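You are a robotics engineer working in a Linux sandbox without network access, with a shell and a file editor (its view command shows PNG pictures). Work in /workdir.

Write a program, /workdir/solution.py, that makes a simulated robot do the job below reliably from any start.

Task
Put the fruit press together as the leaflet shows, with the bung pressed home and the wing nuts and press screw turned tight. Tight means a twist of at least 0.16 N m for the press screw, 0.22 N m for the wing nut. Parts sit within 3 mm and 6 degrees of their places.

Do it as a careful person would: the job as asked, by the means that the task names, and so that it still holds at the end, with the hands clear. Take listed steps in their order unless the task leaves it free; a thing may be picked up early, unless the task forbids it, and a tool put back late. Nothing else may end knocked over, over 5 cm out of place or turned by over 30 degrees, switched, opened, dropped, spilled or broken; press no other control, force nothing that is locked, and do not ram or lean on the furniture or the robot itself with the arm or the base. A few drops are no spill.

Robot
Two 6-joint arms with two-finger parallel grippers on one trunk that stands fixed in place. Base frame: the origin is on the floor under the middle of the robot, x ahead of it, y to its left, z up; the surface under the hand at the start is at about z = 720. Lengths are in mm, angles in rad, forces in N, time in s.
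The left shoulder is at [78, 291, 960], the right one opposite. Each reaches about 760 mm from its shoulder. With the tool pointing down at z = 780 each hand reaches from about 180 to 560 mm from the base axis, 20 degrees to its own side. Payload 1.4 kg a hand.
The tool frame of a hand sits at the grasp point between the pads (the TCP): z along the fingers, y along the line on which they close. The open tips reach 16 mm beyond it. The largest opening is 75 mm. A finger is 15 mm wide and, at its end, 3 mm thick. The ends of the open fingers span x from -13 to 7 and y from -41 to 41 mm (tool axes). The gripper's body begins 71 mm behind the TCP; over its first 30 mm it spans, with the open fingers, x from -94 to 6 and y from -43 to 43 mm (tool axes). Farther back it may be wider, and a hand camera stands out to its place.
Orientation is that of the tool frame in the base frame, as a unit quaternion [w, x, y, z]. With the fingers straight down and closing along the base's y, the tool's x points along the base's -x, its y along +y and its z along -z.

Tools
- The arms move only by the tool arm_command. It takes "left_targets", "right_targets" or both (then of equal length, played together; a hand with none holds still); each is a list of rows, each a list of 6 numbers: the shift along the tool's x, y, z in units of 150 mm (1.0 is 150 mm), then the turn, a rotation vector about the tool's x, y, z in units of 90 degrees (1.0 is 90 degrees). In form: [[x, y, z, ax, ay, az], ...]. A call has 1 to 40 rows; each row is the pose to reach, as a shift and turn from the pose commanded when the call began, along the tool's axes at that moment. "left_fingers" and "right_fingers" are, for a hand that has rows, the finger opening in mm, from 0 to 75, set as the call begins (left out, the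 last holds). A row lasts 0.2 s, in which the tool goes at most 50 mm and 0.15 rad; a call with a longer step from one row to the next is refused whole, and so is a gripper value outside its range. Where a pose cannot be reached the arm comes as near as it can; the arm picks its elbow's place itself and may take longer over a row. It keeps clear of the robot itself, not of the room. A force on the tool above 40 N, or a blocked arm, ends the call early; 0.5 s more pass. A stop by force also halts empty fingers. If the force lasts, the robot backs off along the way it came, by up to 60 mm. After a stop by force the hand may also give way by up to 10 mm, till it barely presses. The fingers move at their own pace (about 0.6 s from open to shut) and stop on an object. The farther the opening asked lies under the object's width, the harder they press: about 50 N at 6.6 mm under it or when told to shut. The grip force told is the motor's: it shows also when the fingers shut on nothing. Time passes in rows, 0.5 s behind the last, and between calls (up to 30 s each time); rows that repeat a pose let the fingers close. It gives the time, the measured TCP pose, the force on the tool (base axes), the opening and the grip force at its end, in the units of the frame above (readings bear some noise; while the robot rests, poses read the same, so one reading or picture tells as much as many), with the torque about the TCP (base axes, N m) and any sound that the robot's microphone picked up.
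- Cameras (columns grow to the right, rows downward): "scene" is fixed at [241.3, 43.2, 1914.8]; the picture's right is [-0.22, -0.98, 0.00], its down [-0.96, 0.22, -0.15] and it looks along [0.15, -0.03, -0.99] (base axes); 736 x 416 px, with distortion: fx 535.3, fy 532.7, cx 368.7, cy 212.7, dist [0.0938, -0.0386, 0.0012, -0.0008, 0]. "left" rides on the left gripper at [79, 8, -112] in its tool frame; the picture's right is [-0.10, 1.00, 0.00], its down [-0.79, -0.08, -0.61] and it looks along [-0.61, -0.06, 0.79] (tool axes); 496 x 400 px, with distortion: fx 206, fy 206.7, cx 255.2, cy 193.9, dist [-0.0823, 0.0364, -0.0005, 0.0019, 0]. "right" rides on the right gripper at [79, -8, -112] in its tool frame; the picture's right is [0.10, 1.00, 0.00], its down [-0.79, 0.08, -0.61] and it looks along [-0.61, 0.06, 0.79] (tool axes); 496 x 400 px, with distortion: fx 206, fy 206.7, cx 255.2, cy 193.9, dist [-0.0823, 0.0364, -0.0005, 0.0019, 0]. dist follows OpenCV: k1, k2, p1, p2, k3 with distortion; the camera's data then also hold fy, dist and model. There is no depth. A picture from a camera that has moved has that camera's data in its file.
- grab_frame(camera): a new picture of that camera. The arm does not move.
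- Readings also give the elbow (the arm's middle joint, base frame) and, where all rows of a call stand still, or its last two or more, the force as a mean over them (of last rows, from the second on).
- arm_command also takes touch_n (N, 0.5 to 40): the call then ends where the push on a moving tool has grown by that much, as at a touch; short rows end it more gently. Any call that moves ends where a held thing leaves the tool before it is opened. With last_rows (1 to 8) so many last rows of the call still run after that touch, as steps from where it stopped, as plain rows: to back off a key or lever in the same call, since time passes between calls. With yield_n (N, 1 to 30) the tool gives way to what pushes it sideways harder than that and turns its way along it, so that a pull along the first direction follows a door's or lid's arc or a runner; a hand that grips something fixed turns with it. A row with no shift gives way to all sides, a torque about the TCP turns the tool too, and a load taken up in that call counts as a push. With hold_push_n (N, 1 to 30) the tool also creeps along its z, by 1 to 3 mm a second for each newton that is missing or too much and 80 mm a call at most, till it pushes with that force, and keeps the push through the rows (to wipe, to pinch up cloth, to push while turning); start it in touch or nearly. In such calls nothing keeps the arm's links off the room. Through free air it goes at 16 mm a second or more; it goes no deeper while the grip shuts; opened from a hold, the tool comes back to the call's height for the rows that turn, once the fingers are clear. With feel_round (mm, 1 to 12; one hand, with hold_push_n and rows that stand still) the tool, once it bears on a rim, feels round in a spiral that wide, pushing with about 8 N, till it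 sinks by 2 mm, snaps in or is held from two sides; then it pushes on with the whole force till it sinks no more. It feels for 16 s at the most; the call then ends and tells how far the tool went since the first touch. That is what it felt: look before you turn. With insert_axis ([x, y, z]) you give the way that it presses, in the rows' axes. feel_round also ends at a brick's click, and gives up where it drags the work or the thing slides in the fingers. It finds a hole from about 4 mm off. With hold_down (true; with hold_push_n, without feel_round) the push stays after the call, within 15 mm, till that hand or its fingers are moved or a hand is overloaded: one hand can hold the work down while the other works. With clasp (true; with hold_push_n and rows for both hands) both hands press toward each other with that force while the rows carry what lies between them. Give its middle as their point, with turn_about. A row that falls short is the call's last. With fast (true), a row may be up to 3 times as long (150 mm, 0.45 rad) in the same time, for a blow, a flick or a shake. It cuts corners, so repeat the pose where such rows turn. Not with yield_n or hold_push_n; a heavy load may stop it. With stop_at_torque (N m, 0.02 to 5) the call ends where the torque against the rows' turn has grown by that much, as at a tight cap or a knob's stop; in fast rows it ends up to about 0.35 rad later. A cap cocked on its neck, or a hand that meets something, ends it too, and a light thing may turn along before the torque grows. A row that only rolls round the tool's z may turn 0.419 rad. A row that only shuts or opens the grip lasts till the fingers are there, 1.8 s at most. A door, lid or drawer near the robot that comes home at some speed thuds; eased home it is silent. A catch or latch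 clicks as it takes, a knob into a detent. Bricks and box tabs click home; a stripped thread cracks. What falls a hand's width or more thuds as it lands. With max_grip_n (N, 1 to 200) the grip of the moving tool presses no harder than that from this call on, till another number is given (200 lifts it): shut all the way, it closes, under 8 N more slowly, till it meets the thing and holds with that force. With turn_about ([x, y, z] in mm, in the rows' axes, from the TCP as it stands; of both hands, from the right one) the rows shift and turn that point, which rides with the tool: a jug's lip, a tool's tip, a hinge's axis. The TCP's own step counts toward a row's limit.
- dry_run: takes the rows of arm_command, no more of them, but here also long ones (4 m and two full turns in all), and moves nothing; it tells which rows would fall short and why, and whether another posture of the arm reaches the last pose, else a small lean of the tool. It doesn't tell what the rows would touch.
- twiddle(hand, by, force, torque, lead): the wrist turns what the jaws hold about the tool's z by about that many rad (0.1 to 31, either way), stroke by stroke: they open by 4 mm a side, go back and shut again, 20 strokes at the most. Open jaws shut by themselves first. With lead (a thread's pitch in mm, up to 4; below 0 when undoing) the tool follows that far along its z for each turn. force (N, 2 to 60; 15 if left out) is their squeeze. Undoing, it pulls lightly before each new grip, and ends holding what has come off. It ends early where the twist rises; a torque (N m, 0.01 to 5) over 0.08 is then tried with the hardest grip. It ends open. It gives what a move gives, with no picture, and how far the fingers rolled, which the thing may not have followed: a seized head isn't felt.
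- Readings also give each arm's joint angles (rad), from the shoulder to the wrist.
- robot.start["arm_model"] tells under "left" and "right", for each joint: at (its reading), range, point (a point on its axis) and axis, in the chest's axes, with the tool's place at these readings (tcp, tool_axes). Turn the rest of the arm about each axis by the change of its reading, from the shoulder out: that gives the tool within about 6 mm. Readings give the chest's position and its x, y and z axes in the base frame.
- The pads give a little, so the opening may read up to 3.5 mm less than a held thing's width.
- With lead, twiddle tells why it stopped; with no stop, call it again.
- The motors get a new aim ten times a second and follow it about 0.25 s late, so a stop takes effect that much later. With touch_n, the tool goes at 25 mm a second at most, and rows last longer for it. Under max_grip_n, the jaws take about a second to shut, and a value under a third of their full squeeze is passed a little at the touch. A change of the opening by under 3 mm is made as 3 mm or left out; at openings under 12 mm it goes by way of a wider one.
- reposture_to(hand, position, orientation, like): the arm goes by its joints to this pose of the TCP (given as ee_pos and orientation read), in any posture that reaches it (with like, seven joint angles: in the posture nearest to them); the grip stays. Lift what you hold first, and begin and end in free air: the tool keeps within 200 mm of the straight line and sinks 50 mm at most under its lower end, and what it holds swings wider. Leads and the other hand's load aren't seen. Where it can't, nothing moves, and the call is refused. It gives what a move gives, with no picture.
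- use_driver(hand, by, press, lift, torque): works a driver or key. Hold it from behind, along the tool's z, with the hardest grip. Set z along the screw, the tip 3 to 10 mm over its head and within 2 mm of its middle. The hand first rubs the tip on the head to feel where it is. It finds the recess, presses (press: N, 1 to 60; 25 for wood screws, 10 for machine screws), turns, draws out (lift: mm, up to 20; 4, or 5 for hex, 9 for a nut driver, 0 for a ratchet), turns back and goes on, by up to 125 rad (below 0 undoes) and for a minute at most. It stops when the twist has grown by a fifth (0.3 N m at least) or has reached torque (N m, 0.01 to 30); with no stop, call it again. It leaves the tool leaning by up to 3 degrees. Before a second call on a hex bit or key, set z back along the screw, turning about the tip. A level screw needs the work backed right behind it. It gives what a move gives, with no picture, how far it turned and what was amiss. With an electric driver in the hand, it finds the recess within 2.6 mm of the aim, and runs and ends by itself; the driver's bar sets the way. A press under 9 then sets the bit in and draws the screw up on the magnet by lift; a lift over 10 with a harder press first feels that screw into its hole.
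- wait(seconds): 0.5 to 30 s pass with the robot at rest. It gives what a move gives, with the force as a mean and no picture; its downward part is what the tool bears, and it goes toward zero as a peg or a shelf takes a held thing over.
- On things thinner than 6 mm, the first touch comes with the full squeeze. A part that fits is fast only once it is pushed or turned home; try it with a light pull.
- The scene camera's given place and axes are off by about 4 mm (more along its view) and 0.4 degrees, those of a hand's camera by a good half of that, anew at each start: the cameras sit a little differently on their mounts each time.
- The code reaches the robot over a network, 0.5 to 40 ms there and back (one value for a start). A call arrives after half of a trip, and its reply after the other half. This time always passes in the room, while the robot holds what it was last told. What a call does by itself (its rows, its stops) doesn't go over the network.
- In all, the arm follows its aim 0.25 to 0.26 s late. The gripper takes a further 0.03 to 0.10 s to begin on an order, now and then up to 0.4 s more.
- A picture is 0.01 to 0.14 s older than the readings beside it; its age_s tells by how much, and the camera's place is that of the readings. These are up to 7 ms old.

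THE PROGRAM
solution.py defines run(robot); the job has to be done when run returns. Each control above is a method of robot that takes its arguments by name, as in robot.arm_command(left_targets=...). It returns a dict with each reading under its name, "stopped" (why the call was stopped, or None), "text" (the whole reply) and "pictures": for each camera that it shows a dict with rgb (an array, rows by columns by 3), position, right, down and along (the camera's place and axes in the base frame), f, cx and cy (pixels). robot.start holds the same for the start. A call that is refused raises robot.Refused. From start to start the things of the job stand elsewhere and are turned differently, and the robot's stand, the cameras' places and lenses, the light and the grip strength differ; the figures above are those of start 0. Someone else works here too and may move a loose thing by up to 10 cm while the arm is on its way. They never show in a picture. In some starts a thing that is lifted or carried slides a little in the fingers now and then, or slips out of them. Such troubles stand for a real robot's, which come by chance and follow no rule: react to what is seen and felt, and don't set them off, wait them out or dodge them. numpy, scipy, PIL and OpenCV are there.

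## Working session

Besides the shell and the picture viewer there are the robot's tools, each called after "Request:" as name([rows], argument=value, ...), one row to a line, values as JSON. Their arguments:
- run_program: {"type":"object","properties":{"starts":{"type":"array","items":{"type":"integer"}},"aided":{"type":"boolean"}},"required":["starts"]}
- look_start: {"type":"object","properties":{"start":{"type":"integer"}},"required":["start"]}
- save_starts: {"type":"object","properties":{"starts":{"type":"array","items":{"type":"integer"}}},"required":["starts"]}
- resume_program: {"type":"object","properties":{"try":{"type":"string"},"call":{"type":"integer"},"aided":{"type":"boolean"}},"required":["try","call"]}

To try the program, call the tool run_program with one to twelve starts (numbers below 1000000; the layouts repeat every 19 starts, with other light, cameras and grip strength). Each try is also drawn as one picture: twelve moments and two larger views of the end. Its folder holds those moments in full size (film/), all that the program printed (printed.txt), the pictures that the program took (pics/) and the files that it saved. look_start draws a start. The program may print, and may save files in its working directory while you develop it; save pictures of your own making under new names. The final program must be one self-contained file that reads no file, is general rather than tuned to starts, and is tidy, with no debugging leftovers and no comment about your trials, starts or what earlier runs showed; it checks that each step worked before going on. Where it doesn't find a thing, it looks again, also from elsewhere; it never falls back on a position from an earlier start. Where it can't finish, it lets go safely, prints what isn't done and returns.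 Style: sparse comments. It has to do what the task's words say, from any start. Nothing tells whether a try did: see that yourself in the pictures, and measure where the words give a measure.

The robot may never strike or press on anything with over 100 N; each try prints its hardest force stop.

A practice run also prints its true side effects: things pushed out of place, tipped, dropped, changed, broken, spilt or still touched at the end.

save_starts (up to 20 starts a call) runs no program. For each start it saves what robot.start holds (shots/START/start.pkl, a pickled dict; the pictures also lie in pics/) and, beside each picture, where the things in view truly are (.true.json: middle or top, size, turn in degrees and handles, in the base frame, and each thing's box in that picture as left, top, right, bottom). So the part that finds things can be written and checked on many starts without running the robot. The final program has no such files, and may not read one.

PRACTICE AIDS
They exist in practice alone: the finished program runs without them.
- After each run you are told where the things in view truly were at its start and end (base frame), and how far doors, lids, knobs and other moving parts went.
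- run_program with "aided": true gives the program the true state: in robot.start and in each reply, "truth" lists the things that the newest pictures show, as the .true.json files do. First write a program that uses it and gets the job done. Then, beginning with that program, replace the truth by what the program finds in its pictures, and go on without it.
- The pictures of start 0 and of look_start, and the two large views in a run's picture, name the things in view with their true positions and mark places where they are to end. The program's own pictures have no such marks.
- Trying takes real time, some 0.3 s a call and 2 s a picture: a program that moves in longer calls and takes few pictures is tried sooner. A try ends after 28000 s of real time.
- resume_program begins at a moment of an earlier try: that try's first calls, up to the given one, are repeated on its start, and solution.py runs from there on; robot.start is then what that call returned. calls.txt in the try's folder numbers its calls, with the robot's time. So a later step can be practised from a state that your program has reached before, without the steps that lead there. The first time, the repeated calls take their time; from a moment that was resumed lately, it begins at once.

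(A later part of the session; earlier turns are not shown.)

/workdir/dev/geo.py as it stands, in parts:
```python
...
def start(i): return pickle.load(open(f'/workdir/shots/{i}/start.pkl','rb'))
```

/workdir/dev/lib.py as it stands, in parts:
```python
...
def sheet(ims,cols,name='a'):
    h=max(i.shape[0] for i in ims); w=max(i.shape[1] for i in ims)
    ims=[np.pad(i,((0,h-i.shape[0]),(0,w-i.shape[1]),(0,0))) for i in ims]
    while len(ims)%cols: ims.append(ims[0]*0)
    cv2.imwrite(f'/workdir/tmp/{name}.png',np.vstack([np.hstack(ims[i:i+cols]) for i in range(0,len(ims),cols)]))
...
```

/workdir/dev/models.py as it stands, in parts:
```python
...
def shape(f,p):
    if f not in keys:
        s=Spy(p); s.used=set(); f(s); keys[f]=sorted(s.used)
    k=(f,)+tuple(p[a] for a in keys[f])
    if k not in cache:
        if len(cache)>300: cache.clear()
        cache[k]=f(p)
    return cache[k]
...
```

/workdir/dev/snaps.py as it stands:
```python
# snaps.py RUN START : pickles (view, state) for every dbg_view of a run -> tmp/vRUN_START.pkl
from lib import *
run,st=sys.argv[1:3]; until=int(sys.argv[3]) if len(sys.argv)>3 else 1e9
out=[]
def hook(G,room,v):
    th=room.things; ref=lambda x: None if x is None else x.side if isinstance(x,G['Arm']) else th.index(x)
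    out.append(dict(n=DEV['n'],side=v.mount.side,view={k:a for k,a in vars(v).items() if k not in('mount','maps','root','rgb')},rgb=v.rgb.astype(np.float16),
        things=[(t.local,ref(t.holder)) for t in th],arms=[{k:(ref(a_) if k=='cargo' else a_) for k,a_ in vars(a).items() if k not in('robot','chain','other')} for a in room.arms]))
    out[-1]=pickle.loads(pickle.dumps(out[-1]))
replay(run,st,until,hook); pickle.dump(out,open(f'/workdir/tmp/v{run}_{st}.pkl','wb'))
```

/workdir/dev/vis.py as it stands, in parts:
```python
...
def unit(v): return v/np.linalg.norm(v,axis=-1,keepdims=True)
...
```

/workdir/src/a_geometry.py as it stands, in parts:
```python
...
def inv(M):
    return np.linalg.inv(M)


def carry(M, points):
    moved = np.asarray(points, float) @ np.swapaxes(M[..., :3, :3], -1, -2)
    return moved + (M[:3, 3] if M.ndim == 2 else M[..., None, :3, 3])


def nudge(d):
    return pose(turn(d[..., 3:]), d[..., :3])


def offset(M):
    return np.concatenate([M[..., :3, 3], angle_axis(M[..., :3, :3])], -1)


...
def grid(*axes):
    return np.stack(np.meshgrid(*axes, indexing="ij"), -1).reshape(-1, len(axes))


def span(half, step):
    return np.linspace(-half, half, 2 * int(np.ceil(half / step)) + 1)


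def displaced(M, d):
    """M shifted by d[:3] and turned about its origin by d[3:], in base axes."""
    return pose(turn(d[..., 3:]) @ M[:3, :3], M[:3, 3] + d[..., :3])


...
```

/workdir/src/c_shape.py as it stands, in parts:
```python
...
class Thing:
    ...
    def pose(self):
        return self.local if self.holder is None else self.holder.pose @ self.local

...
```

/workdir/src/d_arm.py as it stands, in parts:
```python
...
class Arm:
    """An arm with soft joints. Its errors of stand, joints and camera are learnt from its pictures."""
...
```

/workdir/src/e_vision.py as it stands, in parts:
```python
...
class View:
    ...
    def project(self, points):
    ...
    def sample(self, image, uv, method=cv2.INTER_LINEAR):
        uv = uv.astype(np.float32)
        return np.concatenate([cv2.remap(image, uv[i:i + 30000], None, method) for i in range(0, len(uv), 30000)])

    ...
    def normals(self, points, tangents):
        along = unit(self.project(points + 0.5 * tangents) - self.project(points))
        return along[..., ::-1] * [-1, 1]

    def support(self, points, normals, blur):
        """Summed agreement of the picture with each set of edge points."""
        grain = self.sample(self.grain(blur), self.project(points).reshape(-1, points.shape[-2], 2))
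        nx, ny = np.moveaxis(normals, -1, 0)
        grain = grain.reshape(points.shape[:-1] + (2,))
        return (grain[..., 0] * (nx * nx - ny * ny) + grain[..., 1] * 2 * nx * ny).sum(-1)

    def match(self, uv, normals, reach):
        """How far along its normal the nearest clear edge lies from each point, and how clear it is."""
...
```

View /workdir/tmp/a.png

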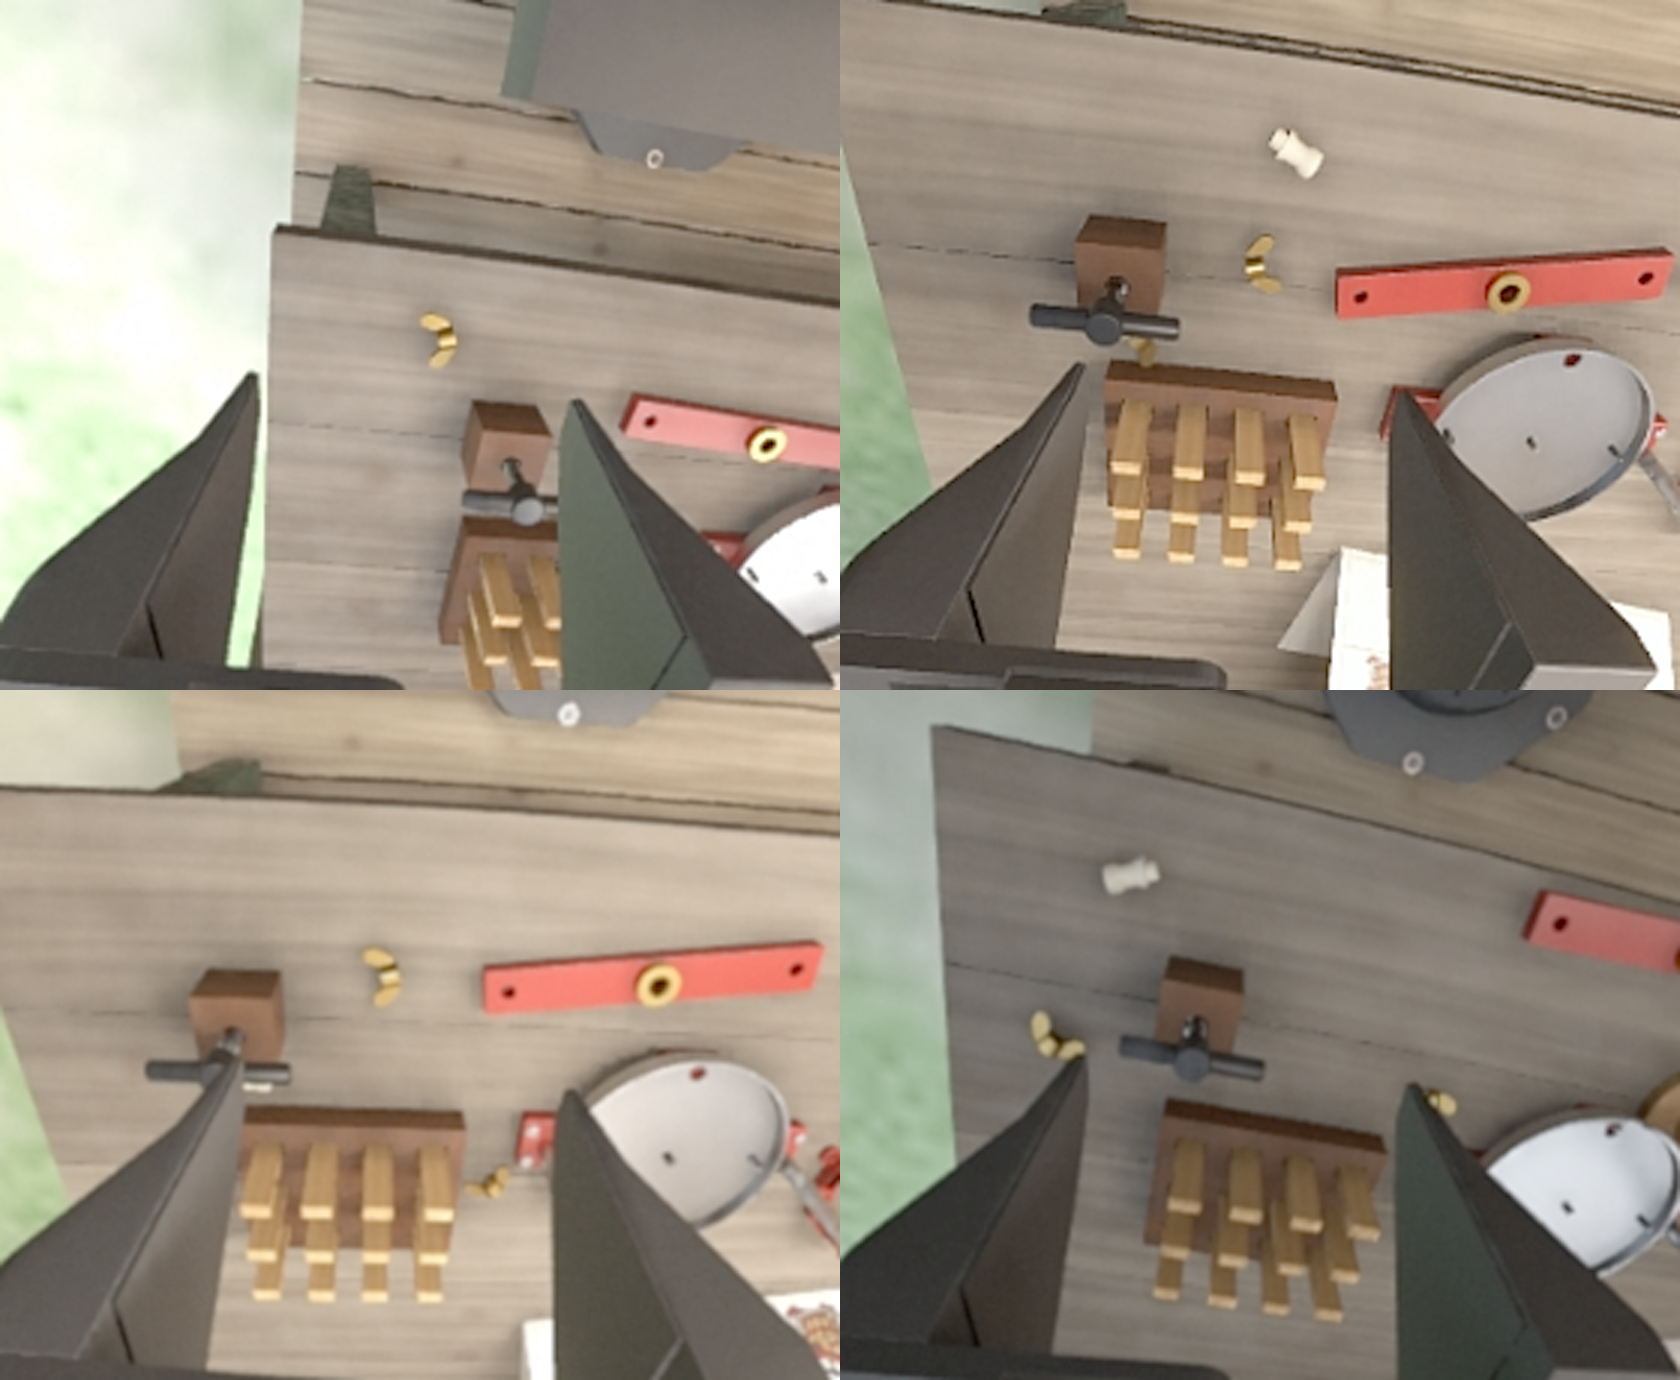

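```bash
cd /workdir; sed -n 1,175p src/c_shape.py; grep -n 'def make_stave' -A22 src/c_shape.py; grep -n 'class Thing' -A70 src/c_shape.py
```

```text
# ---------------------------------------------------------------- the parts

class Part:
    """A part's edges for the cameras, its solids that hide things, its bulk and its holds."""

    def __init__(self, name, colour, period, face, weight=0.0):
        self.name, self.colour, self.period, self.weight = name, colour, period, weight
        self.points, self.tangents, self.cones, self.solids = [], [], [], []
        self.bulk, self.holds, self.pinches, self.twists, self.pitch = [], [], [], [], 0.0
        self.alike, self.telltale = [], np.zeros((0, 3))
        self.rocks = self.skews = False
        self.rests = [(np.eye(4), period, face)]
        self.frame = np.eye(4)

    def line(self, a, b, n):
        a, b = carry(self.frame, [a, b])
        self.points.append(a + np.outer(spaced(n), b - a))
        self.tangents.append(np.tile(unit(b - a), (n, 1)))

    def loop(self, corners, n):
        for a, b, k in zip(corners, np.roll(corners, -1, 0), np.resize(n, len(corners))):
            self.line(a, b, k)

    def circle(self, z, r, n, x=0.0, y=0.0):
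        ring = ngon(1, n, 0.1)
        self.points.append(carry(self.frame, at_height(ring * r + [x, y], z)))
        self.tangents.append(at_height(ring[:, ::-1] * [-1, 1], 0) @ self.frame[:3, :3].T)

    def solid(self, outline, z0, z1, top=None):
        top = outline if top is None else top
        self.solids.append(carry(self.frame, np.r_[at_height(outline, z0), at_height(top, z1)]))

    def prism(self, outline, z0, z1, around, upright):
        self.solid(outline, z0, z1)
        self.loop(at_height(outline, z0), around)
        self.loop(at_height(outline, z1), around)
        for corner in outline:
            self.line([*corner, z0], [*corner, z1], upright)

    def cone(self, z0, z1, r0, r1, n, x=0.0, y=0.0):
        self.solid(ngon(r0, 16) + [x, y], z0, z1, ngon(r1, 16) + [x, y])
        if n:
            self.cones.append((*carry(self.frame, [[x, y, z0], [x, y, z1]]), r0, r1, n))

    def box(self, w, h, z0, z1, x=0.0, y=0.0, corner=0.0, wall=1e3):
        centre = self.frame @ shift(x, y, (z0 + z1) / 2)
        self.bulk.append((centre, (w / 2, h / 2, (z1 - z0) / 2, corner, wall)))

    def drum(self, r, z0, z1, x=0.0, y=0.0, wall=1e3):
        self.box(2 * r, 2 * r, z0, z1, x, y, r, wall)

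    def rod(self, r, z0, z1, n, ends, x=0.0, y=0.0):
        self.cone(z0, z1, r, r, n, x, y)
        self.drum(r, z0, z1, x, y)
        for z, k in zip((z0, z1), ends):
            if k:
                self.circle(z, r, k, x, y)

    def slab(self, w, h, z0, z1, around, upright, x=0.0, y=0.0):
        self.prism(rect(w, h, x, y), z0, z1, around, upright)
        self.box(w, h, z0, z1, x, y)

    def hold(self, centre, yaws, width, cost=0.0):
        """The pads may close on centre, along each of these headings."""
        self.holds += [(self.frame @ pose(rz(yaw - 90), centre), width, cost) for yaw in yaws]

    def rest(self, R, period, face):
        """A way to lie on the table; face is the height at which it shows most."""
        corners = np.vstack(self.solids) @ R.T
        low, high = corners.min(0), corners.max(0)
        self.rests.append((pose(R, -np.r_[(low + high)[:2] / 2, low[2]]), period, face))

    def finish(self):
        self.points, self.tangents = np.vstack(self.points), np.vstack(self.tangents)
        self.planes = [np.unique(ConvexHull(v).equations.round(4), axis=0) for v in self.solids]
        self.centres = np.array([(v.min(0) + v.max(0)) / 2 for v in self.solids])
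        self.radii = np.array([np.linalg.norm(v - c, axis=1).max() for v, c in zip(self.solids, self.centres)])
        corners = np.vstack(self.solids)
        self.corners = corners[ConvexHull(corners).vertices]
        self.middle, self.halves = (corners.min(0) + corners.max(0)) / 2, np.ptp(corners, axis=0) / 2
        self.size = np.linalg.norm(corners - self.middle, axis=1).max()
        self.small, self.slim = bool(self.size < 30), np.sort(self.halves)[1] < 12
        self.broad = not self.slim and not self.pitch
        rng, areas = np.random.default_rng(0), np.array([ConvexHull(v).area for v in self.solids])
        picks = rng.choice(len(areas), 60, p=areas / areas.sum())
        self.spots = np.array([rng.dirichlet(np.full(len(self.solids[k]), 0.15)) @ self.solids[k] for k in picks])
        return self

    def edges(self, eye):
        """Edge points and directions, with the outlines of round parts as seen from eye."""
        points, tangents = [self.points], [self.tangents]
        for a, b, r0, r1, n in self.cones:
            z = unit(b - a)
            height = (eye - a) @ z
            out = eye - a - height * z
            c = np.clip((r0 + (r1 - r0) * height / np.linalg.norm(b - a)) / np.linalg.norm(out), -1, 1)
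            for side in (-1, 1):
                radial = c * unit(out) + side * np.sqrt(1 - c * c) * np.cross(z, unit(out))
                p, q = a + r0 * radial, b + r1 * radial
                points.append(p + np.outer(spaced(n), q - p))
                tangents.append(np.tile(unit(q - p), (n, 1)))
        return np.vstack(points), np.vstack(tangents)

    def hides(self, eye, points):
        sight = points - eye
        near = pierced(sight, self.centres - eye, self.radii)
        hidden = np.zeros(len(points), bool)
        for k in np.flatnonzero(near.any(0)):
            rays, planes = np.flatnonzero(near[:, k] & ~hidden), self.planes[k]
            rate = sight[rays] @ planes[:, :3].T
            t = -(planes[:, :3] @ eye + planes[:, 3] + 0.3) / np.where(np.abs(rate) < 1e-9, 1e-9, rate)
            enter = np.where(rate <= -1e-9, t, 0).max(1, initial=0)
            hidden[rays] = enter < np.where(rate > -1e-9, t, 1).min(1, initial=1)
        return hidden


def pierced(sight, centres, radii):
    """Which lines of sight from the origin pass through which balls."""
    along = np.clip(unit(sight) @ centres.T, 0, np.linalg.norm(sight, axis=1)[:, None])
    return (centres ** 2).sum(1) + along * (along - 2 * unit(sight) @ centres.T) < radii ** 2


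FLOOR, SHOULDER, BEAM_TOP, STUD_TOP = 26.0, 154.0, 169.5, 188.0
POST, PIN, DRAIN = 100.0, 73.0, -76.4
SLOTS = [pose(rz(15 + 30 * k)) @ shift(56) for k in range(12)]
POCKETS = [shift(44 * i, 42 * j, 4) for i in (-1, 0, 1) for j in (1.5, 0.5, -0.5, -1.5)]
AROUND = np.arange(0, 180, 15)


def make_base():
    base = Part("base", "steel", 360, 30)
    base.rod(92.4, 19, FLOOR, 0, (48, 0))
    base.circle(37.5, 92.4, 48)
    base.circle(37.5, 88.7, 48)
    base.drum(92.4, 18, 37.5, wall=4)
    outer, inner = ngon(92.4, 24), ngon(88.7, 24)
    for k in range(24):
        base.solid(np.array([outer[k], outer[k - 1], inner[k], inner[k - 1]]), FLOOR, 37.5)
    base.circle(FLOOR, 6.5, 16, x=DRAIN)
    for y in (-PIN, 0, PIN):
        base.rod(3.1, FLOOR, FLOOR + 17, 3, (0, 0), y=y)
    for side in (-1, 1):
        base.rod(7, 16.5, SHOULDER, 16, (0, 8), y=side * POST)
        base.cone(SHOULDER, STUD_TOP - 4, 4, 4, 5, y=side * POST)
        base.cone(STUD_TOP - 4, STUD_TOP, 4, 2.5, 1, y=side * POST)
        base.circle(STUD_TOP, 2.5, 6, y=side * POST)
        base.drum(4, SHOULDER, STUD_TOP, y=side * POST)
        base.slab(46, 49.5, 0, 16.5, 6, 2, y=side * 94.75)
    base.slab(176, 41, 0, 15.5, [0, 6], 2)
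    return base.finish()


def make_leaflet():
    leaflet = Part("leaflet", "cream", 360, 0)
    leaflet.frame = pose(ry(30))
    leaflet.loop(np.array([[0, -210, 0], [0, 210, 0], [0, 210, 297], [0, -210, 297.0]]), [24, 16])
    for y, z in grid(np.arange(-175, 176, 70), [0, 100, 200]):
        leaflet.solid(rect(2, 76, 1, y), z - 4, z + 100)
    leaflet.box(60, 426, 0, 300, 28)
    return leaflet.finish()


def make_rack():
    rack = Part("rack", "brown", 180, 29)
    rack.slab(131.6, 175.7, 0, 29, 16, 3)
    return rack.finish()


def make_block():
    block = Part("block", "brown", 90, 45)
    block.slab(51.6, 51.6, 0, 50, 6, 5)
    block.circle(50, 7.3, 8)
    return block.finish()
178:def make_stave():
179-    stave = Part("stave", "wood", 180, (8, 36, 64, 92))
180-    stave.slab(10, 20, 2, 96, [0, 2], 8)
181-    for z0, z1 in ((96, 98), (2, 0)):
182-        stave.solid(rect(10, 20), z0, z1, rect(7, 17))
183-        stave.loop(at_height(rect(7, 17), z1), 5)
184-    stave.box(7, 17, 0, 98)
185-    stave.hold((0, 0, 88), [90], 20)
186-    stave.hold((0, 0, 88), [0], 10)
187-    for x in (-2.5, 2.5):
188-        stave.hold((x, 0, 86), [90], 20, 0.5)
189-    stave.rest(ry(90), 180, 9)
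190-    stave.rest(rx(90), 180, 15)
191-    return stave.finish()
192-
193-
194-def make_beam():
195-    beam = Part("cross beam", "red", 180, 14, 2.6)
196-    beam.slab(232, 32, 0, 15.5, [24, 4], 2)
197-    beam.rod(14.1, 15.5, 26, 1, (0, 20))
198-    beam.circle(26, 7.2, 12)
199-    for x in (-POST, POST):
200-        beam.circle(15.5, 4.6, 12, x=x)
301:class Thing:
302-    """A part in the room. It may ride on another thing or in a hand."""
303-
304-    def __init__(self, part, local=None, holder=None):
305-        self.part, self.local, self.holder = part, local, holder
306-        self.last_seen = self.last_place = None
307-        self.sought = False
308-
309-    @property
310-    def found(self):
311-        return self.local is not None and (not isinstance(self.holder, Thing) or self.holder.found)
312-
313-    @property
314-    def pose(self):
315-        return self.local if self.holder is None else self.holder.pose @ self.local
316-
317-    @property
318-    def resting(self):
319-        """Its pose, or the one from which it was taken."""
320-        return Thing(self.part, *self.last_place).pose if isinstance(self.holder, Arm) else self.pose
321-
322-    @property
323-    def middle(self):
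324-        return carry(self.pose, self.part.middle)
325-
326-    @property
327-    def corners(self):
328-        return carry(self.pose, self.part.corners)
329-
330-    def put(self, where, holder=None):
331-        self.holder = holder
332-        self.local = where if holder is None else inv(holder.pose) @ where
333-
334-    def hand_to(self, holder, local):
335-        if not isinstance(self.holder, Arm):
336-            self.last_place = self.local, self.holder
337-        self.local, self.holder = local, holder
338-
339-    def lose(self):
340-        self.last_seen, self.sought = self.middle, False
341-        self.hand_to(None, None)
342-
343-    def rides(self, other):
344-        return self is other or isinstance(self.holder, Thing) and self.holder.rides(other)
```

```bash
cd /workdir/dev; cat > t102.py <<'E'
from lib import *
class R: pass
def load(st):
    r=R(); r.start=pickle.load(open(f'/workdir/shots/{st}/start.pkl','rb')); out=[]
    for side in ('left','right'):
        a=Arm(r,side); v=View(r.start['pictures'][side],a,a.q,np.zeros((0,4))); v.pose=a.lens.copy(); v.arm=a; v.st=st; out.append(v)
    return out
V=[v for st in range(49) for v in load(st)]
def render(V,name='a'):
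    ims=[]
    for side in ('left','right'):
        W=[v for v in V if v.mount.side==side]
        ys,zs=np.arange(-75,75,.2),np.arange(25,-55,-.2)
        G=np.stack(np.broadcast_arrays(8.,ys[None,:],zs[:,None]),-1)
        A=[np.mean([np.sqrt(v.sample(v.rgb,v.project(G))/255) for v in W],0)]
        xs=np.arange(-55,20,.2)
        for s in (-1,1):
            G=np.stack(np.broadcast_arrays(xs[None,:],s*37.5,zs[:,None]),-1)
            A.append(np.mean([np.sqrt(v.sample(v.rgb,v.project(G))/255) for v in W],0))
        im=np.uint8(np.clip(np.hstack(A)*330,0,255))[...,::-1].copy()
        for x in range(25,im.shape[1],50): im[::4,x]=(0,255,0)
        for y in range(25,im.shape[0],50): im[y,::4]=(0,255,0)
        ims.append(im)
    sheet(ims,1,name)
if __name__=='__main__':
    print(np.array([v.arm.lens[:3,3] for v in V[:8]])); print([ (v.focal,v.centre) for v in V[:4]])
    render(V)
E
python3 t102.py
```

```text
[[  78.74    7.18 -111.7 ]
 [  79.41   -7.34 -112.62]
 [  80.66    7.5  -111.65]
 [  79.44   -7.86 -112.61]
 [  78.84    7.97 -111.81]
 [  79.71   -7.58 -112.52]
 [  78.84    7.   -111.79]
 [  79.53   -7.85 -112.64]]
[(array([206. , 206.7]), array([255.2, 193.9])), (array([206. , 206.7]), array([255.2, 193.9])), (array([206. , 206.7]), array([255.2, 193.9])), (array([206. , 206.7]), array([255.2, 193.9]))]
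```

View /workdir/tmp/a.png

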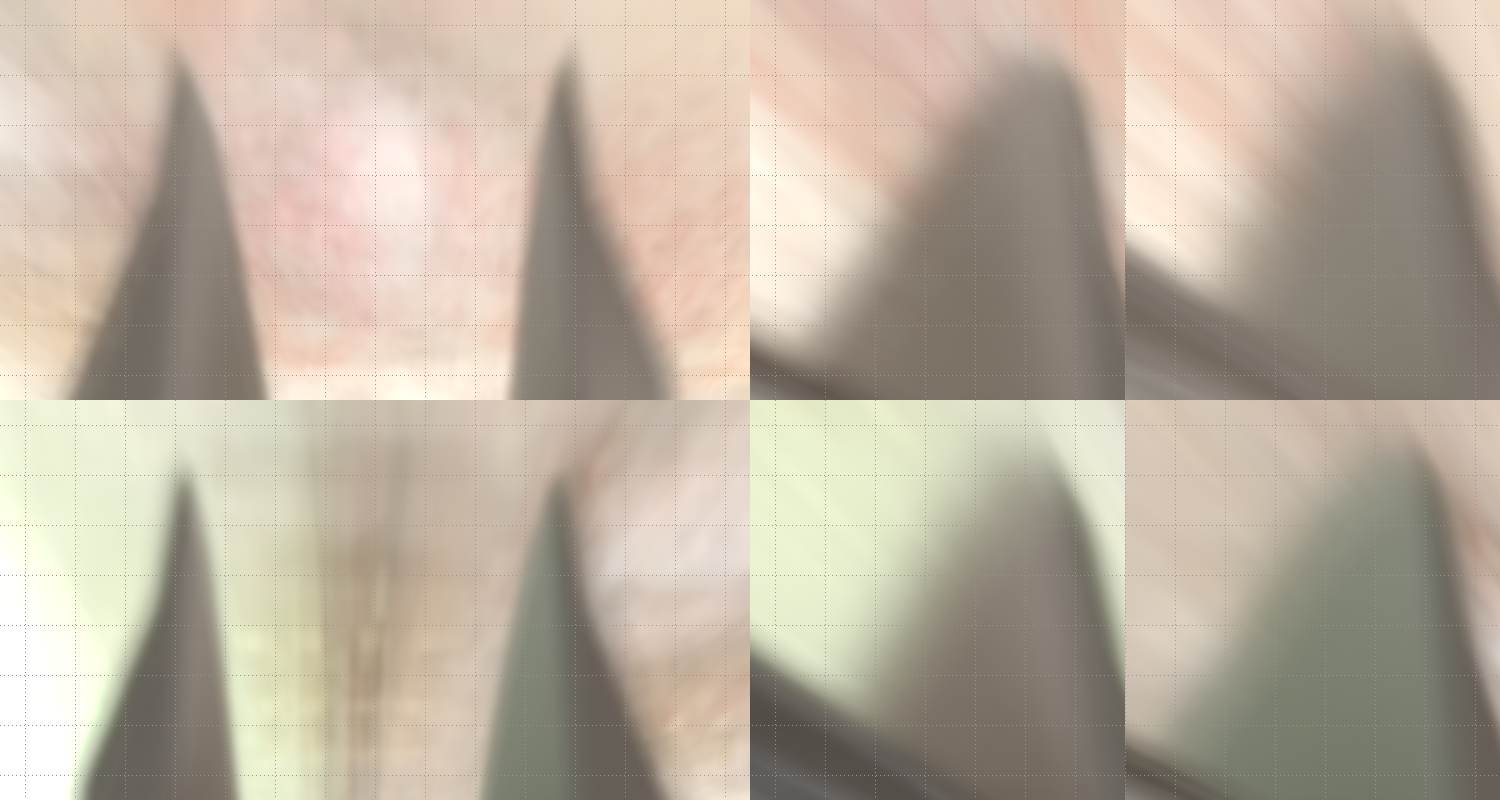

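```bash
cd /workdir/dev; cat > t103.py <<'E'
from t102 import *
from scipy.optimize import least_squares
# lines for y>0: (a,b,n)
P0=np.array([[8,39.8,14],[8,42.5,-10],[8,44.5,-18],[8,59,-48],[-5,37.5,11],[-36,37.5,-40],[8,37.5,10],[8,37.5,-40],[-1,37.5,16],[6,38.5,16]],float)
N=[8,10,16,8,2]
def model(P):
    pts,tan=[],[]
    for k,n in enumerate(N):
        for s in (1,-1):
            a,b=P[2*k]*[1,s,1],P[2*k+1]*[1,s,1]
            pts.append(a+np.outer(np.linspace(0,1,n),b-a)); tan.append(np.tile(unit(b-a),(n,1)))
    return np.vstack(pts),np.vstack(tan)
K=np.repeat(np.arange(len(N)),2*np.array(N))
def fit(v,P,coarse=True):
    pts,tan=model(P)
    if coarse:
        v.pose=v.arm.lens.copy(); G=grid(span(9,1.2),span(9,1.2),span(9,3))@v.pose[:3,:3].T
        sc=v.support(pts[None]+G[:,None],v.normals(pts,tan)[None],1.0); v.d=np.r_[-G[sc.argmax()],0,0,0]
    pri=np.r_[2.5,2.5,2.5,np.radians([.2]*3)]
    for reach in (2.5,1.5,1.5):
        v.pose=displaced(v.arm.lens,v.d); uv,nn=v.project(pts),v.normals(pts,tan); gap,w=v.match(uv,nn,reach); v.tgt,v.nn,v.w=uv+gap[:,None]*nn,nn,w*(K!=3)
        def res(x):
            v.pose=displaced(v.arm.lens,x*pri); return np.r_[((v.tgt-v.project(pts))*nn).sum(1)*v.w/.3,x]
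        v.d=least_squares(res,v.d/pri,loss='soft_l1').x*pri
    v.pose=displaced(v.arm.lens,v.d); v.gap=((v.tgt-v.project(pts))*nn).sum(1); v.w0=w
if __name__=='__main__':
  P=P0.copy(); free=np.array([[1,1,0]]*4+[[1,0,0]]*4+[[0,0,1]]*2,bool)
  for it in range(6):
    for v in V: fit(v,P,it<3)
    D=np.array([v.d for v in V]); m=D[:,:3].mean(0)*[1,0,1]
    print(it,'mean',D[::2,:3].mean(0),D[1::2,:3].mean(0),'sd',D[:,:3].std(0),'res',[np.round(np.median(np.abs([v.gap[K==k] for v in V])),2) for k in range(5)])
    P-=m
    for v in V: v.d[:3]-=m; v.pose=displaced(v.arm.lens,v.d)
    def res(x):
        Q=P.copy(); Q[free]+=x; pts,_=model(Q)
        return np.r_[np.concatenate([((v.tgt-v.project(pts))*v.nn).sum(1)*v.w0/.3 for v in V]),x/2]
    P[free]+=least_squares(res,np.zeros(free.sum()),loss='soft_l1').x
  print(P); pickle.dump(P,open('/workdir/tmp/P.pkl','wb'))
  print(np.round(np.median([v.gap for v in V[::2]],0),2)); print(np.round(np.median([v.gap for v in V[1::2]],0),2))
  render(V)
E
time python3 t103.py
```

```text
0 mean [ 3.81  0.55 -3.46] [ 4.72 -0.12 -2.36] sd [2.42 1.46 2.53] res [np.float64(0.62), np.float64(0.31), np.float64(0.25), np.float64(0.68), np.float64(1.0)]
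1 mean [-1.17  0.58 -0.91] [-0.38 -0.12  0.01] sd [2.41 1.4  2.49] res [np.float64(0.14), np.float64(0.14), np.float64(0.24), np.float64(0.28), np.float64(0.94)]
2 mean [-0.71  0.52 -0.54] [ 0.08 -0.14  0.31] sd [2.37 1.38 2.52] res [np.float64(0.16), np.float64(0.12), np.float64(0.23), np.float64(0.27), np.float64(0.41)]
3 mean [-0.56  0.53 -0.6 ] [ 0.19 -0.34  0.28] sd [2.34 1.41 2.55] res [np.float64(0.16), np.float64(0.13), np.float64(0.2), np.float64(0.27), np.float64(0.19)]
4 mean [-0.56  0.48 -0.54] [ 0.18 -0.29  0.31] sd [2.31 1.38 2.56] res [np.float64(0.15), np.float64(0.12), np.float64(0.21), np.float64(0.26), np.float64(0.14)]
5 mean [-0.54  0.41 -0.55] [ 0.18 -0.23  0.28] sd [2.29 1.34 2.57] res [np.float64(0.15), np.float64(0.12), np.float64(0.2), np.float64(0.25), np.float64(0.14)]
[[  7.29  37.19  17.89]
 [  6.83  42.29  -6.11]
 [  7.92  42.43 -14.11]
 [  9.12  53.79 -44.11]
 [ -6.45  37.5   14.89]
 [-40.38  37.5  -36.11]
 [  4.22  37.5   13.89]
 [  9.24  37.5  -36.11]
 [ -3.62  37.5   13.59]
 [  3.38  38.5   15.39]]
[ 0.16  0.21  0.12 -0.19 -0.1  -0.09 -0.01  0.01 -0.01  0.09 -0.02  0.12  0.07  0.03  0.03  0.   -0.66  0.08  0.12  0.1   0.08  0.08  0.06  0.05  0.04  0.    0.39 -0.04 -0.02 -0.09 -0.08 -0.01 -0.03
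 -0.03 -0.03 -0.05 -0.5  -0.24 -0.09  0.06  0.26  0.3   0.32  0.21  0.18  0.07 -0.02 -0.06 -0.18 -0.28 -0.37 -0.41  0.66  0.41  0.19  0.04 -0.13 -0.19 -0.15 -0.14 -0.14 -0.11 -0.05 -0.04  0.    0.04
  0.07  0.08  0.16 -0.23  0.1   0.08 -0.03 -0.18 -0.41 -0.6  -0.18  0.53 -0.02 -0.13 -0.22 -0.28 -0.4  -0.38 -0.01 -0.1   0.04 -0.02]
[-0.06  0.18  0.02 -0.16 -0.14 -0.09 -0.08 -0.04  0.23 -0.65 -0.12  0.17  0.09  0.06  0.01 -0.05 -0.44  0.08  0.11  0.08 -0.    0.04 -0.07 -0.04 -0.07 -0.11  0.6  -0.1  -0.18 -0.13 -0.14 -0.12 -0.11
 -0.1  -0.08 -0.06 -0.79 -0.46 -0.27 -0.08  0.17  0.29  0.26  0.29  0.19  0.2   0.13  0.12  0.09  0.04  0.02  0.01  0.48  0.17  0.05 -0.1  -0.23 -0.3  -0.21 -0.17 -0.09 -0.02  0.08  0.2   0.23  0.34
  0.47  0.36 -0.17 -0.65 -0.12 -0.02  0.04  0.06  0.15  0.2  -0.24  0.08 -0.19 -0.11  0.04  0.22  0.41  0.69 -0.01  0.11  0.04  0.17]
real	0m22.193s
user	0m19.923s
sys	0m2.581s
```

View /workdir/tmp/a.png

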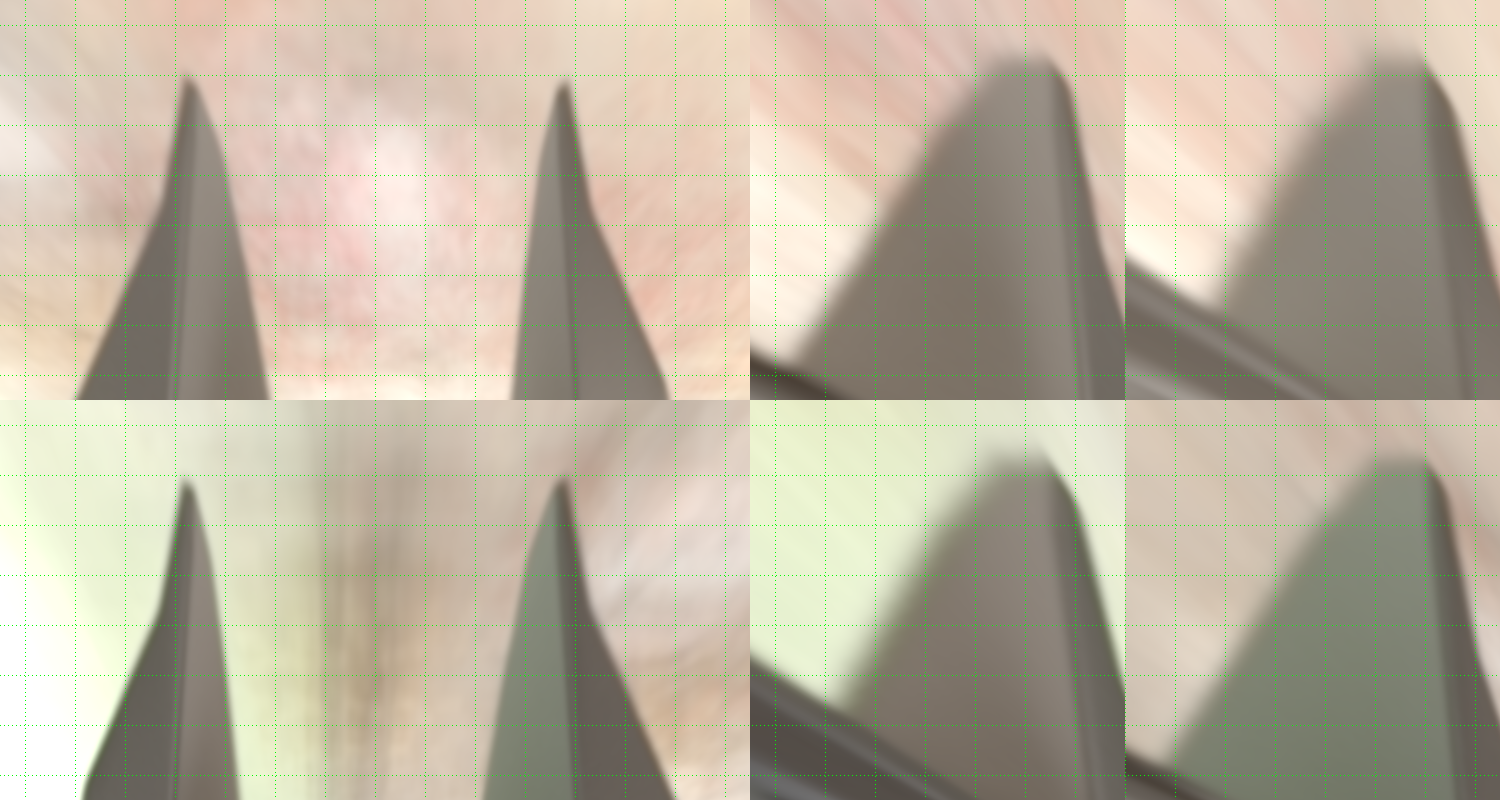

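```bash
cd /workdir/dev; cat > t104.py <<'E'
import t103
from t103 import *
t103.N[:]=[6,8,10,4,2]
t103.K=K=np.repeat(np.array([0,1,2,5,4]),2*np.array(t103.N))
P=np.array([[7,38.9,10],[7,42,-5],[8,43.2,-16],[9,52.2,-40],[-19,37.5,-4],[-39,37.5,-34],[-9,37.5,11],[-14.5,37.5,3],[-3,37.5,13.7],[3,38.5,15.3]],float)
free=np.array([[1,1,0]]*4+[[1,1,0]]*4+[[0,0,1]]*2,bool)
for it in range(7):
    for v in V: fit(v,P,it<2)
    D=np.array([v.d for v in V]); m=D[:,:3].mean(0)*[1,0,1]
    print(it,'mean',D[::2,:3].mean(0),D[1::2,:3].mean(0),'sd',D[:,:3].std(0),'res',[float(np.round(np.median(np.abs([v.gap[K==k] for v in V])),2)) for k in (0,1,2,5,4)])
    P-=m
    for v in V: v.d[:3]-=m; v.pose=displaced(v.arm.lens,v.d)
    def res(x):
        Q=P.copy(); Q[free]+=x; pts,_=model(Q)
        return np.r_[np.concatenate([((v.tgt-v.project(pts))*v.nn).sum(1)*v.w0/.3 for v in V]),x/.3]
    P[free]+=least_squares(res,np.zeros(free.sum()),loss='soft_l1').x
print(P); pickle.dump(P,open('/workdir/tmp/P.pkl','wb'))
print(np.round(np.median([v.gap for v in V[::2]],0),2)); print(np.round(np.median([v.gap for v in V[1::2]],0),2))
E=np.array([offset(inv(v.arm.lens)@v.pose) for v in V]); print('camera frame sd',E[:,:3].std(0),np.degrees(E[:,3:].std(0)),'max',np.abs(E[:,:3]).max(0))
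# survey comparison
rows=[]
for run,sts in ((65,range(39,45)),(66,range(45,51)),(67,range(51,57))):
  for st in sts:
    h=job(run,st,'survey')
    for a in h.arms:
        v=View(h.robot.start['pictures'][a.side],a,a.q,np.zeros((0,4))); v.arm=a; fit(v,P)
        tcp=lambda L: carry(inv(L),[0,0,0.])
        f,s=tcp(v.pose)-tcp(a.lens),tcp(a.lens@nudge(a.errors[11:]))-tcp(a.lens); rows.append(np.r_[f,s])
        print(st,a.side,'fingers',-f,'survey',-s)
rows=np.array(rows); print('mean diff',(rows[:,3:]-rows[:,:3]).mean(0),'sd',(rows[:,3:]-rows[:,:3]).std(0),'sd f',rows.std(0))
E
time python3 t104.py
```

```text
0 mean [-0.41  0.28 -0.45] [ 0.32 -0.07  0.4 ] sd [2.29 1.34 2.56] res [0.12, 0.12, 0.18, 0.17, 0.15]
1 mean [-0.56  0.11 -0.55] [ 0.17 -0.    0.3 ] sd [2.29 1.32 2.57] res [0.09, 0.11, 0.09, 0.1, 0.13]
2 mean [-0.55  0.06 -0.57] [0.18 0.05 0.27] sd [2.29 1.31 2.57] res [0.09, 0.1, 0.09, 0.09, 0.13]
3 mean [-0.51  0.03 -0.54] [0.21 0.08 0.29] sd [2.28 1.31 2.57] res [0.09, 0.1, 0.09, 0.09, 0.14]
4 mean [-0.48  0.02 -0.51] [0.23 0.09 0.31] sd [2.28 1.31 2.57] res [0.08, 0.1, 0.09, 0.09, 0.13]
5 mean [-0.44  0.   -0.49] [0.26 0.1  0.34] sd [2.28 1.31 2.57] res [0.08, 0.1, 0.09, 0.09, 0.14]
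6 mean [-0.42 -0.   -0.47] [0.28 0.1  0.36] sd [2.28 1.3  2.57] res [0.08, 0.1, 0.09, 0.09, 0.14]
[[  7.99  39.23  10.65]
 [  8.02  41.93  -4.35]
 [  8.82  43.21 -15.35]
 [ 10.11  51.69 -39.35]
 [-18.29  37.31  -3.35]
 [-41.56  38.34 -33.35]
 [ -6.27  37.39  11.65]
 [-12.86  37.31   3.65]
 [ -2.15  37.5   14.43]
 [  3.85  38.5   16.59]]
[ 0.03 -0.07 -0.03 -0.05 -0.03 -0.02  0.02  0.02 -0.01 -0.06  0.    0.02 -0.2   0.05  0.05  0.01  0.01 -0.03 -0.04 -0.07  0.08 -0.   -0.11 -0.06 -0.09 -0.04 -0.09 -0.14  0.02  0.02  0.03  0.03  0.01
  0.04  0.04  0.04 -0.    0.06  0.08  0.05  0.04  0.02  0.03  0.    0.03  0.04  0.03  0.01 -0.05 -0.05  0.   -0.04 -0.05  0.01 -0.01  0.02  0.01 -0.08  0.04 -0.09]
[-0.04 -0.07 -0.03 -0.04 -0.05 -0.06 -0.    0.07  0.03  0.01  0.   -0.03 -0.12  0.07  0.09  0.01 -0.    0.   -0.07 -0.04  0.17 -0.12 -0.11 -0.09 -0.07 -0.04 -0.01 -0.02 -0.01  0.04  0.01  0.04  0.06
  0.04  0.04  0.04  0.04  0.07  0.05  0.05  0.02  0.04  0.03  0.07  0.06  0.03  0.05 -0.01 -0.04 -0.05 -0.01  0.01  0.   -0.   -0.03  0.01  0.02  0.16  0.    0.2 ]
camera frame sd [1.32 1.38 3.14] [0.14 0.17 0.21] max [ 3.69  3.33 10.2 ]
39 left fingers [-0.19  0.75  1.79] survey [0.64 1.57 2.94]
39 right fingers [ 1.23 -1.    3.23] survey [ 1.2  -0.08  1.89]
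40 left fingers [-0.27  1.89 -2.18] survey [ 1.54  0.86 -1.41]
40 right fingers [0.38 0.   2.65] survey [-0.78  1.52  1.13]
41 left fingers [ 1.47 -0.65 -0.34] survey [1.87 0.36 0.51]
41 right fingers [ 3.59 -0.43  2.64] survey [3.91 0.27 1.34]
42 left fingers [ 1.06  0.07 -6.14] survey [ 1.6  -0.24 -2.81]
42 right fingers [-0.26 -1.42 -2.17] survey [ 0.28 -1.11 -2.32]
43 left fingers [0.96 2.4  3.38] survey [1.13 1.4  3.27]
43 right fingers [-0.1  -0.45 -3.24] survey [-0.14 -0.22 -2.5 ]
44 left fingers [-0.14  0.58  1.03] survey [ 0.3  -0.06  0.71]
44 right fingers [-0.13 -1.24 -1.32] survey [ 0.16 -1.18 -0.83]
45 left fingers [ 0.09 -0.11  0.32] survey [ 0.85 -1.63  0.78]
45 right fingers [ 0.47 -1.21  1.1 ] survey [ 0.23  0.05 -0.85]
46 left fingers [0.44 1.84 3.73] survey [1.3  0.94 3.34]
46 right fingers [ 2.97 -0.88  0.44] survey [ 2.3  -0.88  0.63]
47 left fingers [1.13 1.51 2.24] survey [1.97 1.54 2.29]
47 right fingers [ 1.57 -1.15  3.45] survey [ 1.56 -0.54  3.04]
48 left fingers [ 1.38 -0.37 -3.84] survey [ 2.94 -0.76 -0.99]
48 right fingers [ 0.67  2.35 -1.19] survey [ 1.07  1.26 -0.46]
49 left fingers [-0.63  0.28 -0.73] survey [ 0.67 -0.22  1.13]
49 right fingers [ 3.24 -2.32  1.8 ] survey [ 3.02 -1.76  0.21]
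50 left fingers [ 2.41 -1.95  4.35] survey [3.38 0.07 3.98]
50 right fingers [-2.02  1.01 -0.52] survey [-1.29  0.89 -0.73]
51 left fingers [ 1.46  0.09 -1.35] survey [ 1.86 -0.01  1.25]
51 right fingers [ 0.44 -2.96  2.08] survey [ 0.22 -0.99  0.39]
52 left fingers [-0.21  0.96 -1.6 ] survey [-0.35  1.19 -0.13]
52 right fingers [ 1.21  1.15 -1.87] survey [ 0.99  0.02 -0.97]
53 left fingers [-0.53  0.39 -1.6 ] survey [1.57 0.76 0.03]
53 right fingers [ 1.18  0.43 -4.05] survey [ 0.95 -0.51 -3.15]
54 left fingers [-0.22  0.48 -1.51] survey [-0.22 -0.17  0.03]
54 right fingers [-1.22 -1.03 -3.53] survey [-1.57 -1.29 -3.08]
55 left fingers [ 0.1  -0.21 -2.77] survey [ 0.89 -1.27 -2.39]
55 right fingers [ 1.85 -1.1   1.48] survey [ 1.2  -0.84  0.27]
56 left fingers [ 0.9   2.32 -0.74] survey [1.67 0.96 0.54]
56 right fingers [-1.49 -0.8  -1.63] survey [-6.11  4.31 -0.22]
mean diff [-0.22 -0.14 -0.37] sd [1.06 1.23 1.27] sd f [1.23 1.3  2.52 1.67 1.18 1.84]
real	0m16.750s
user	0m16.125s
sys	0m0.628s
```

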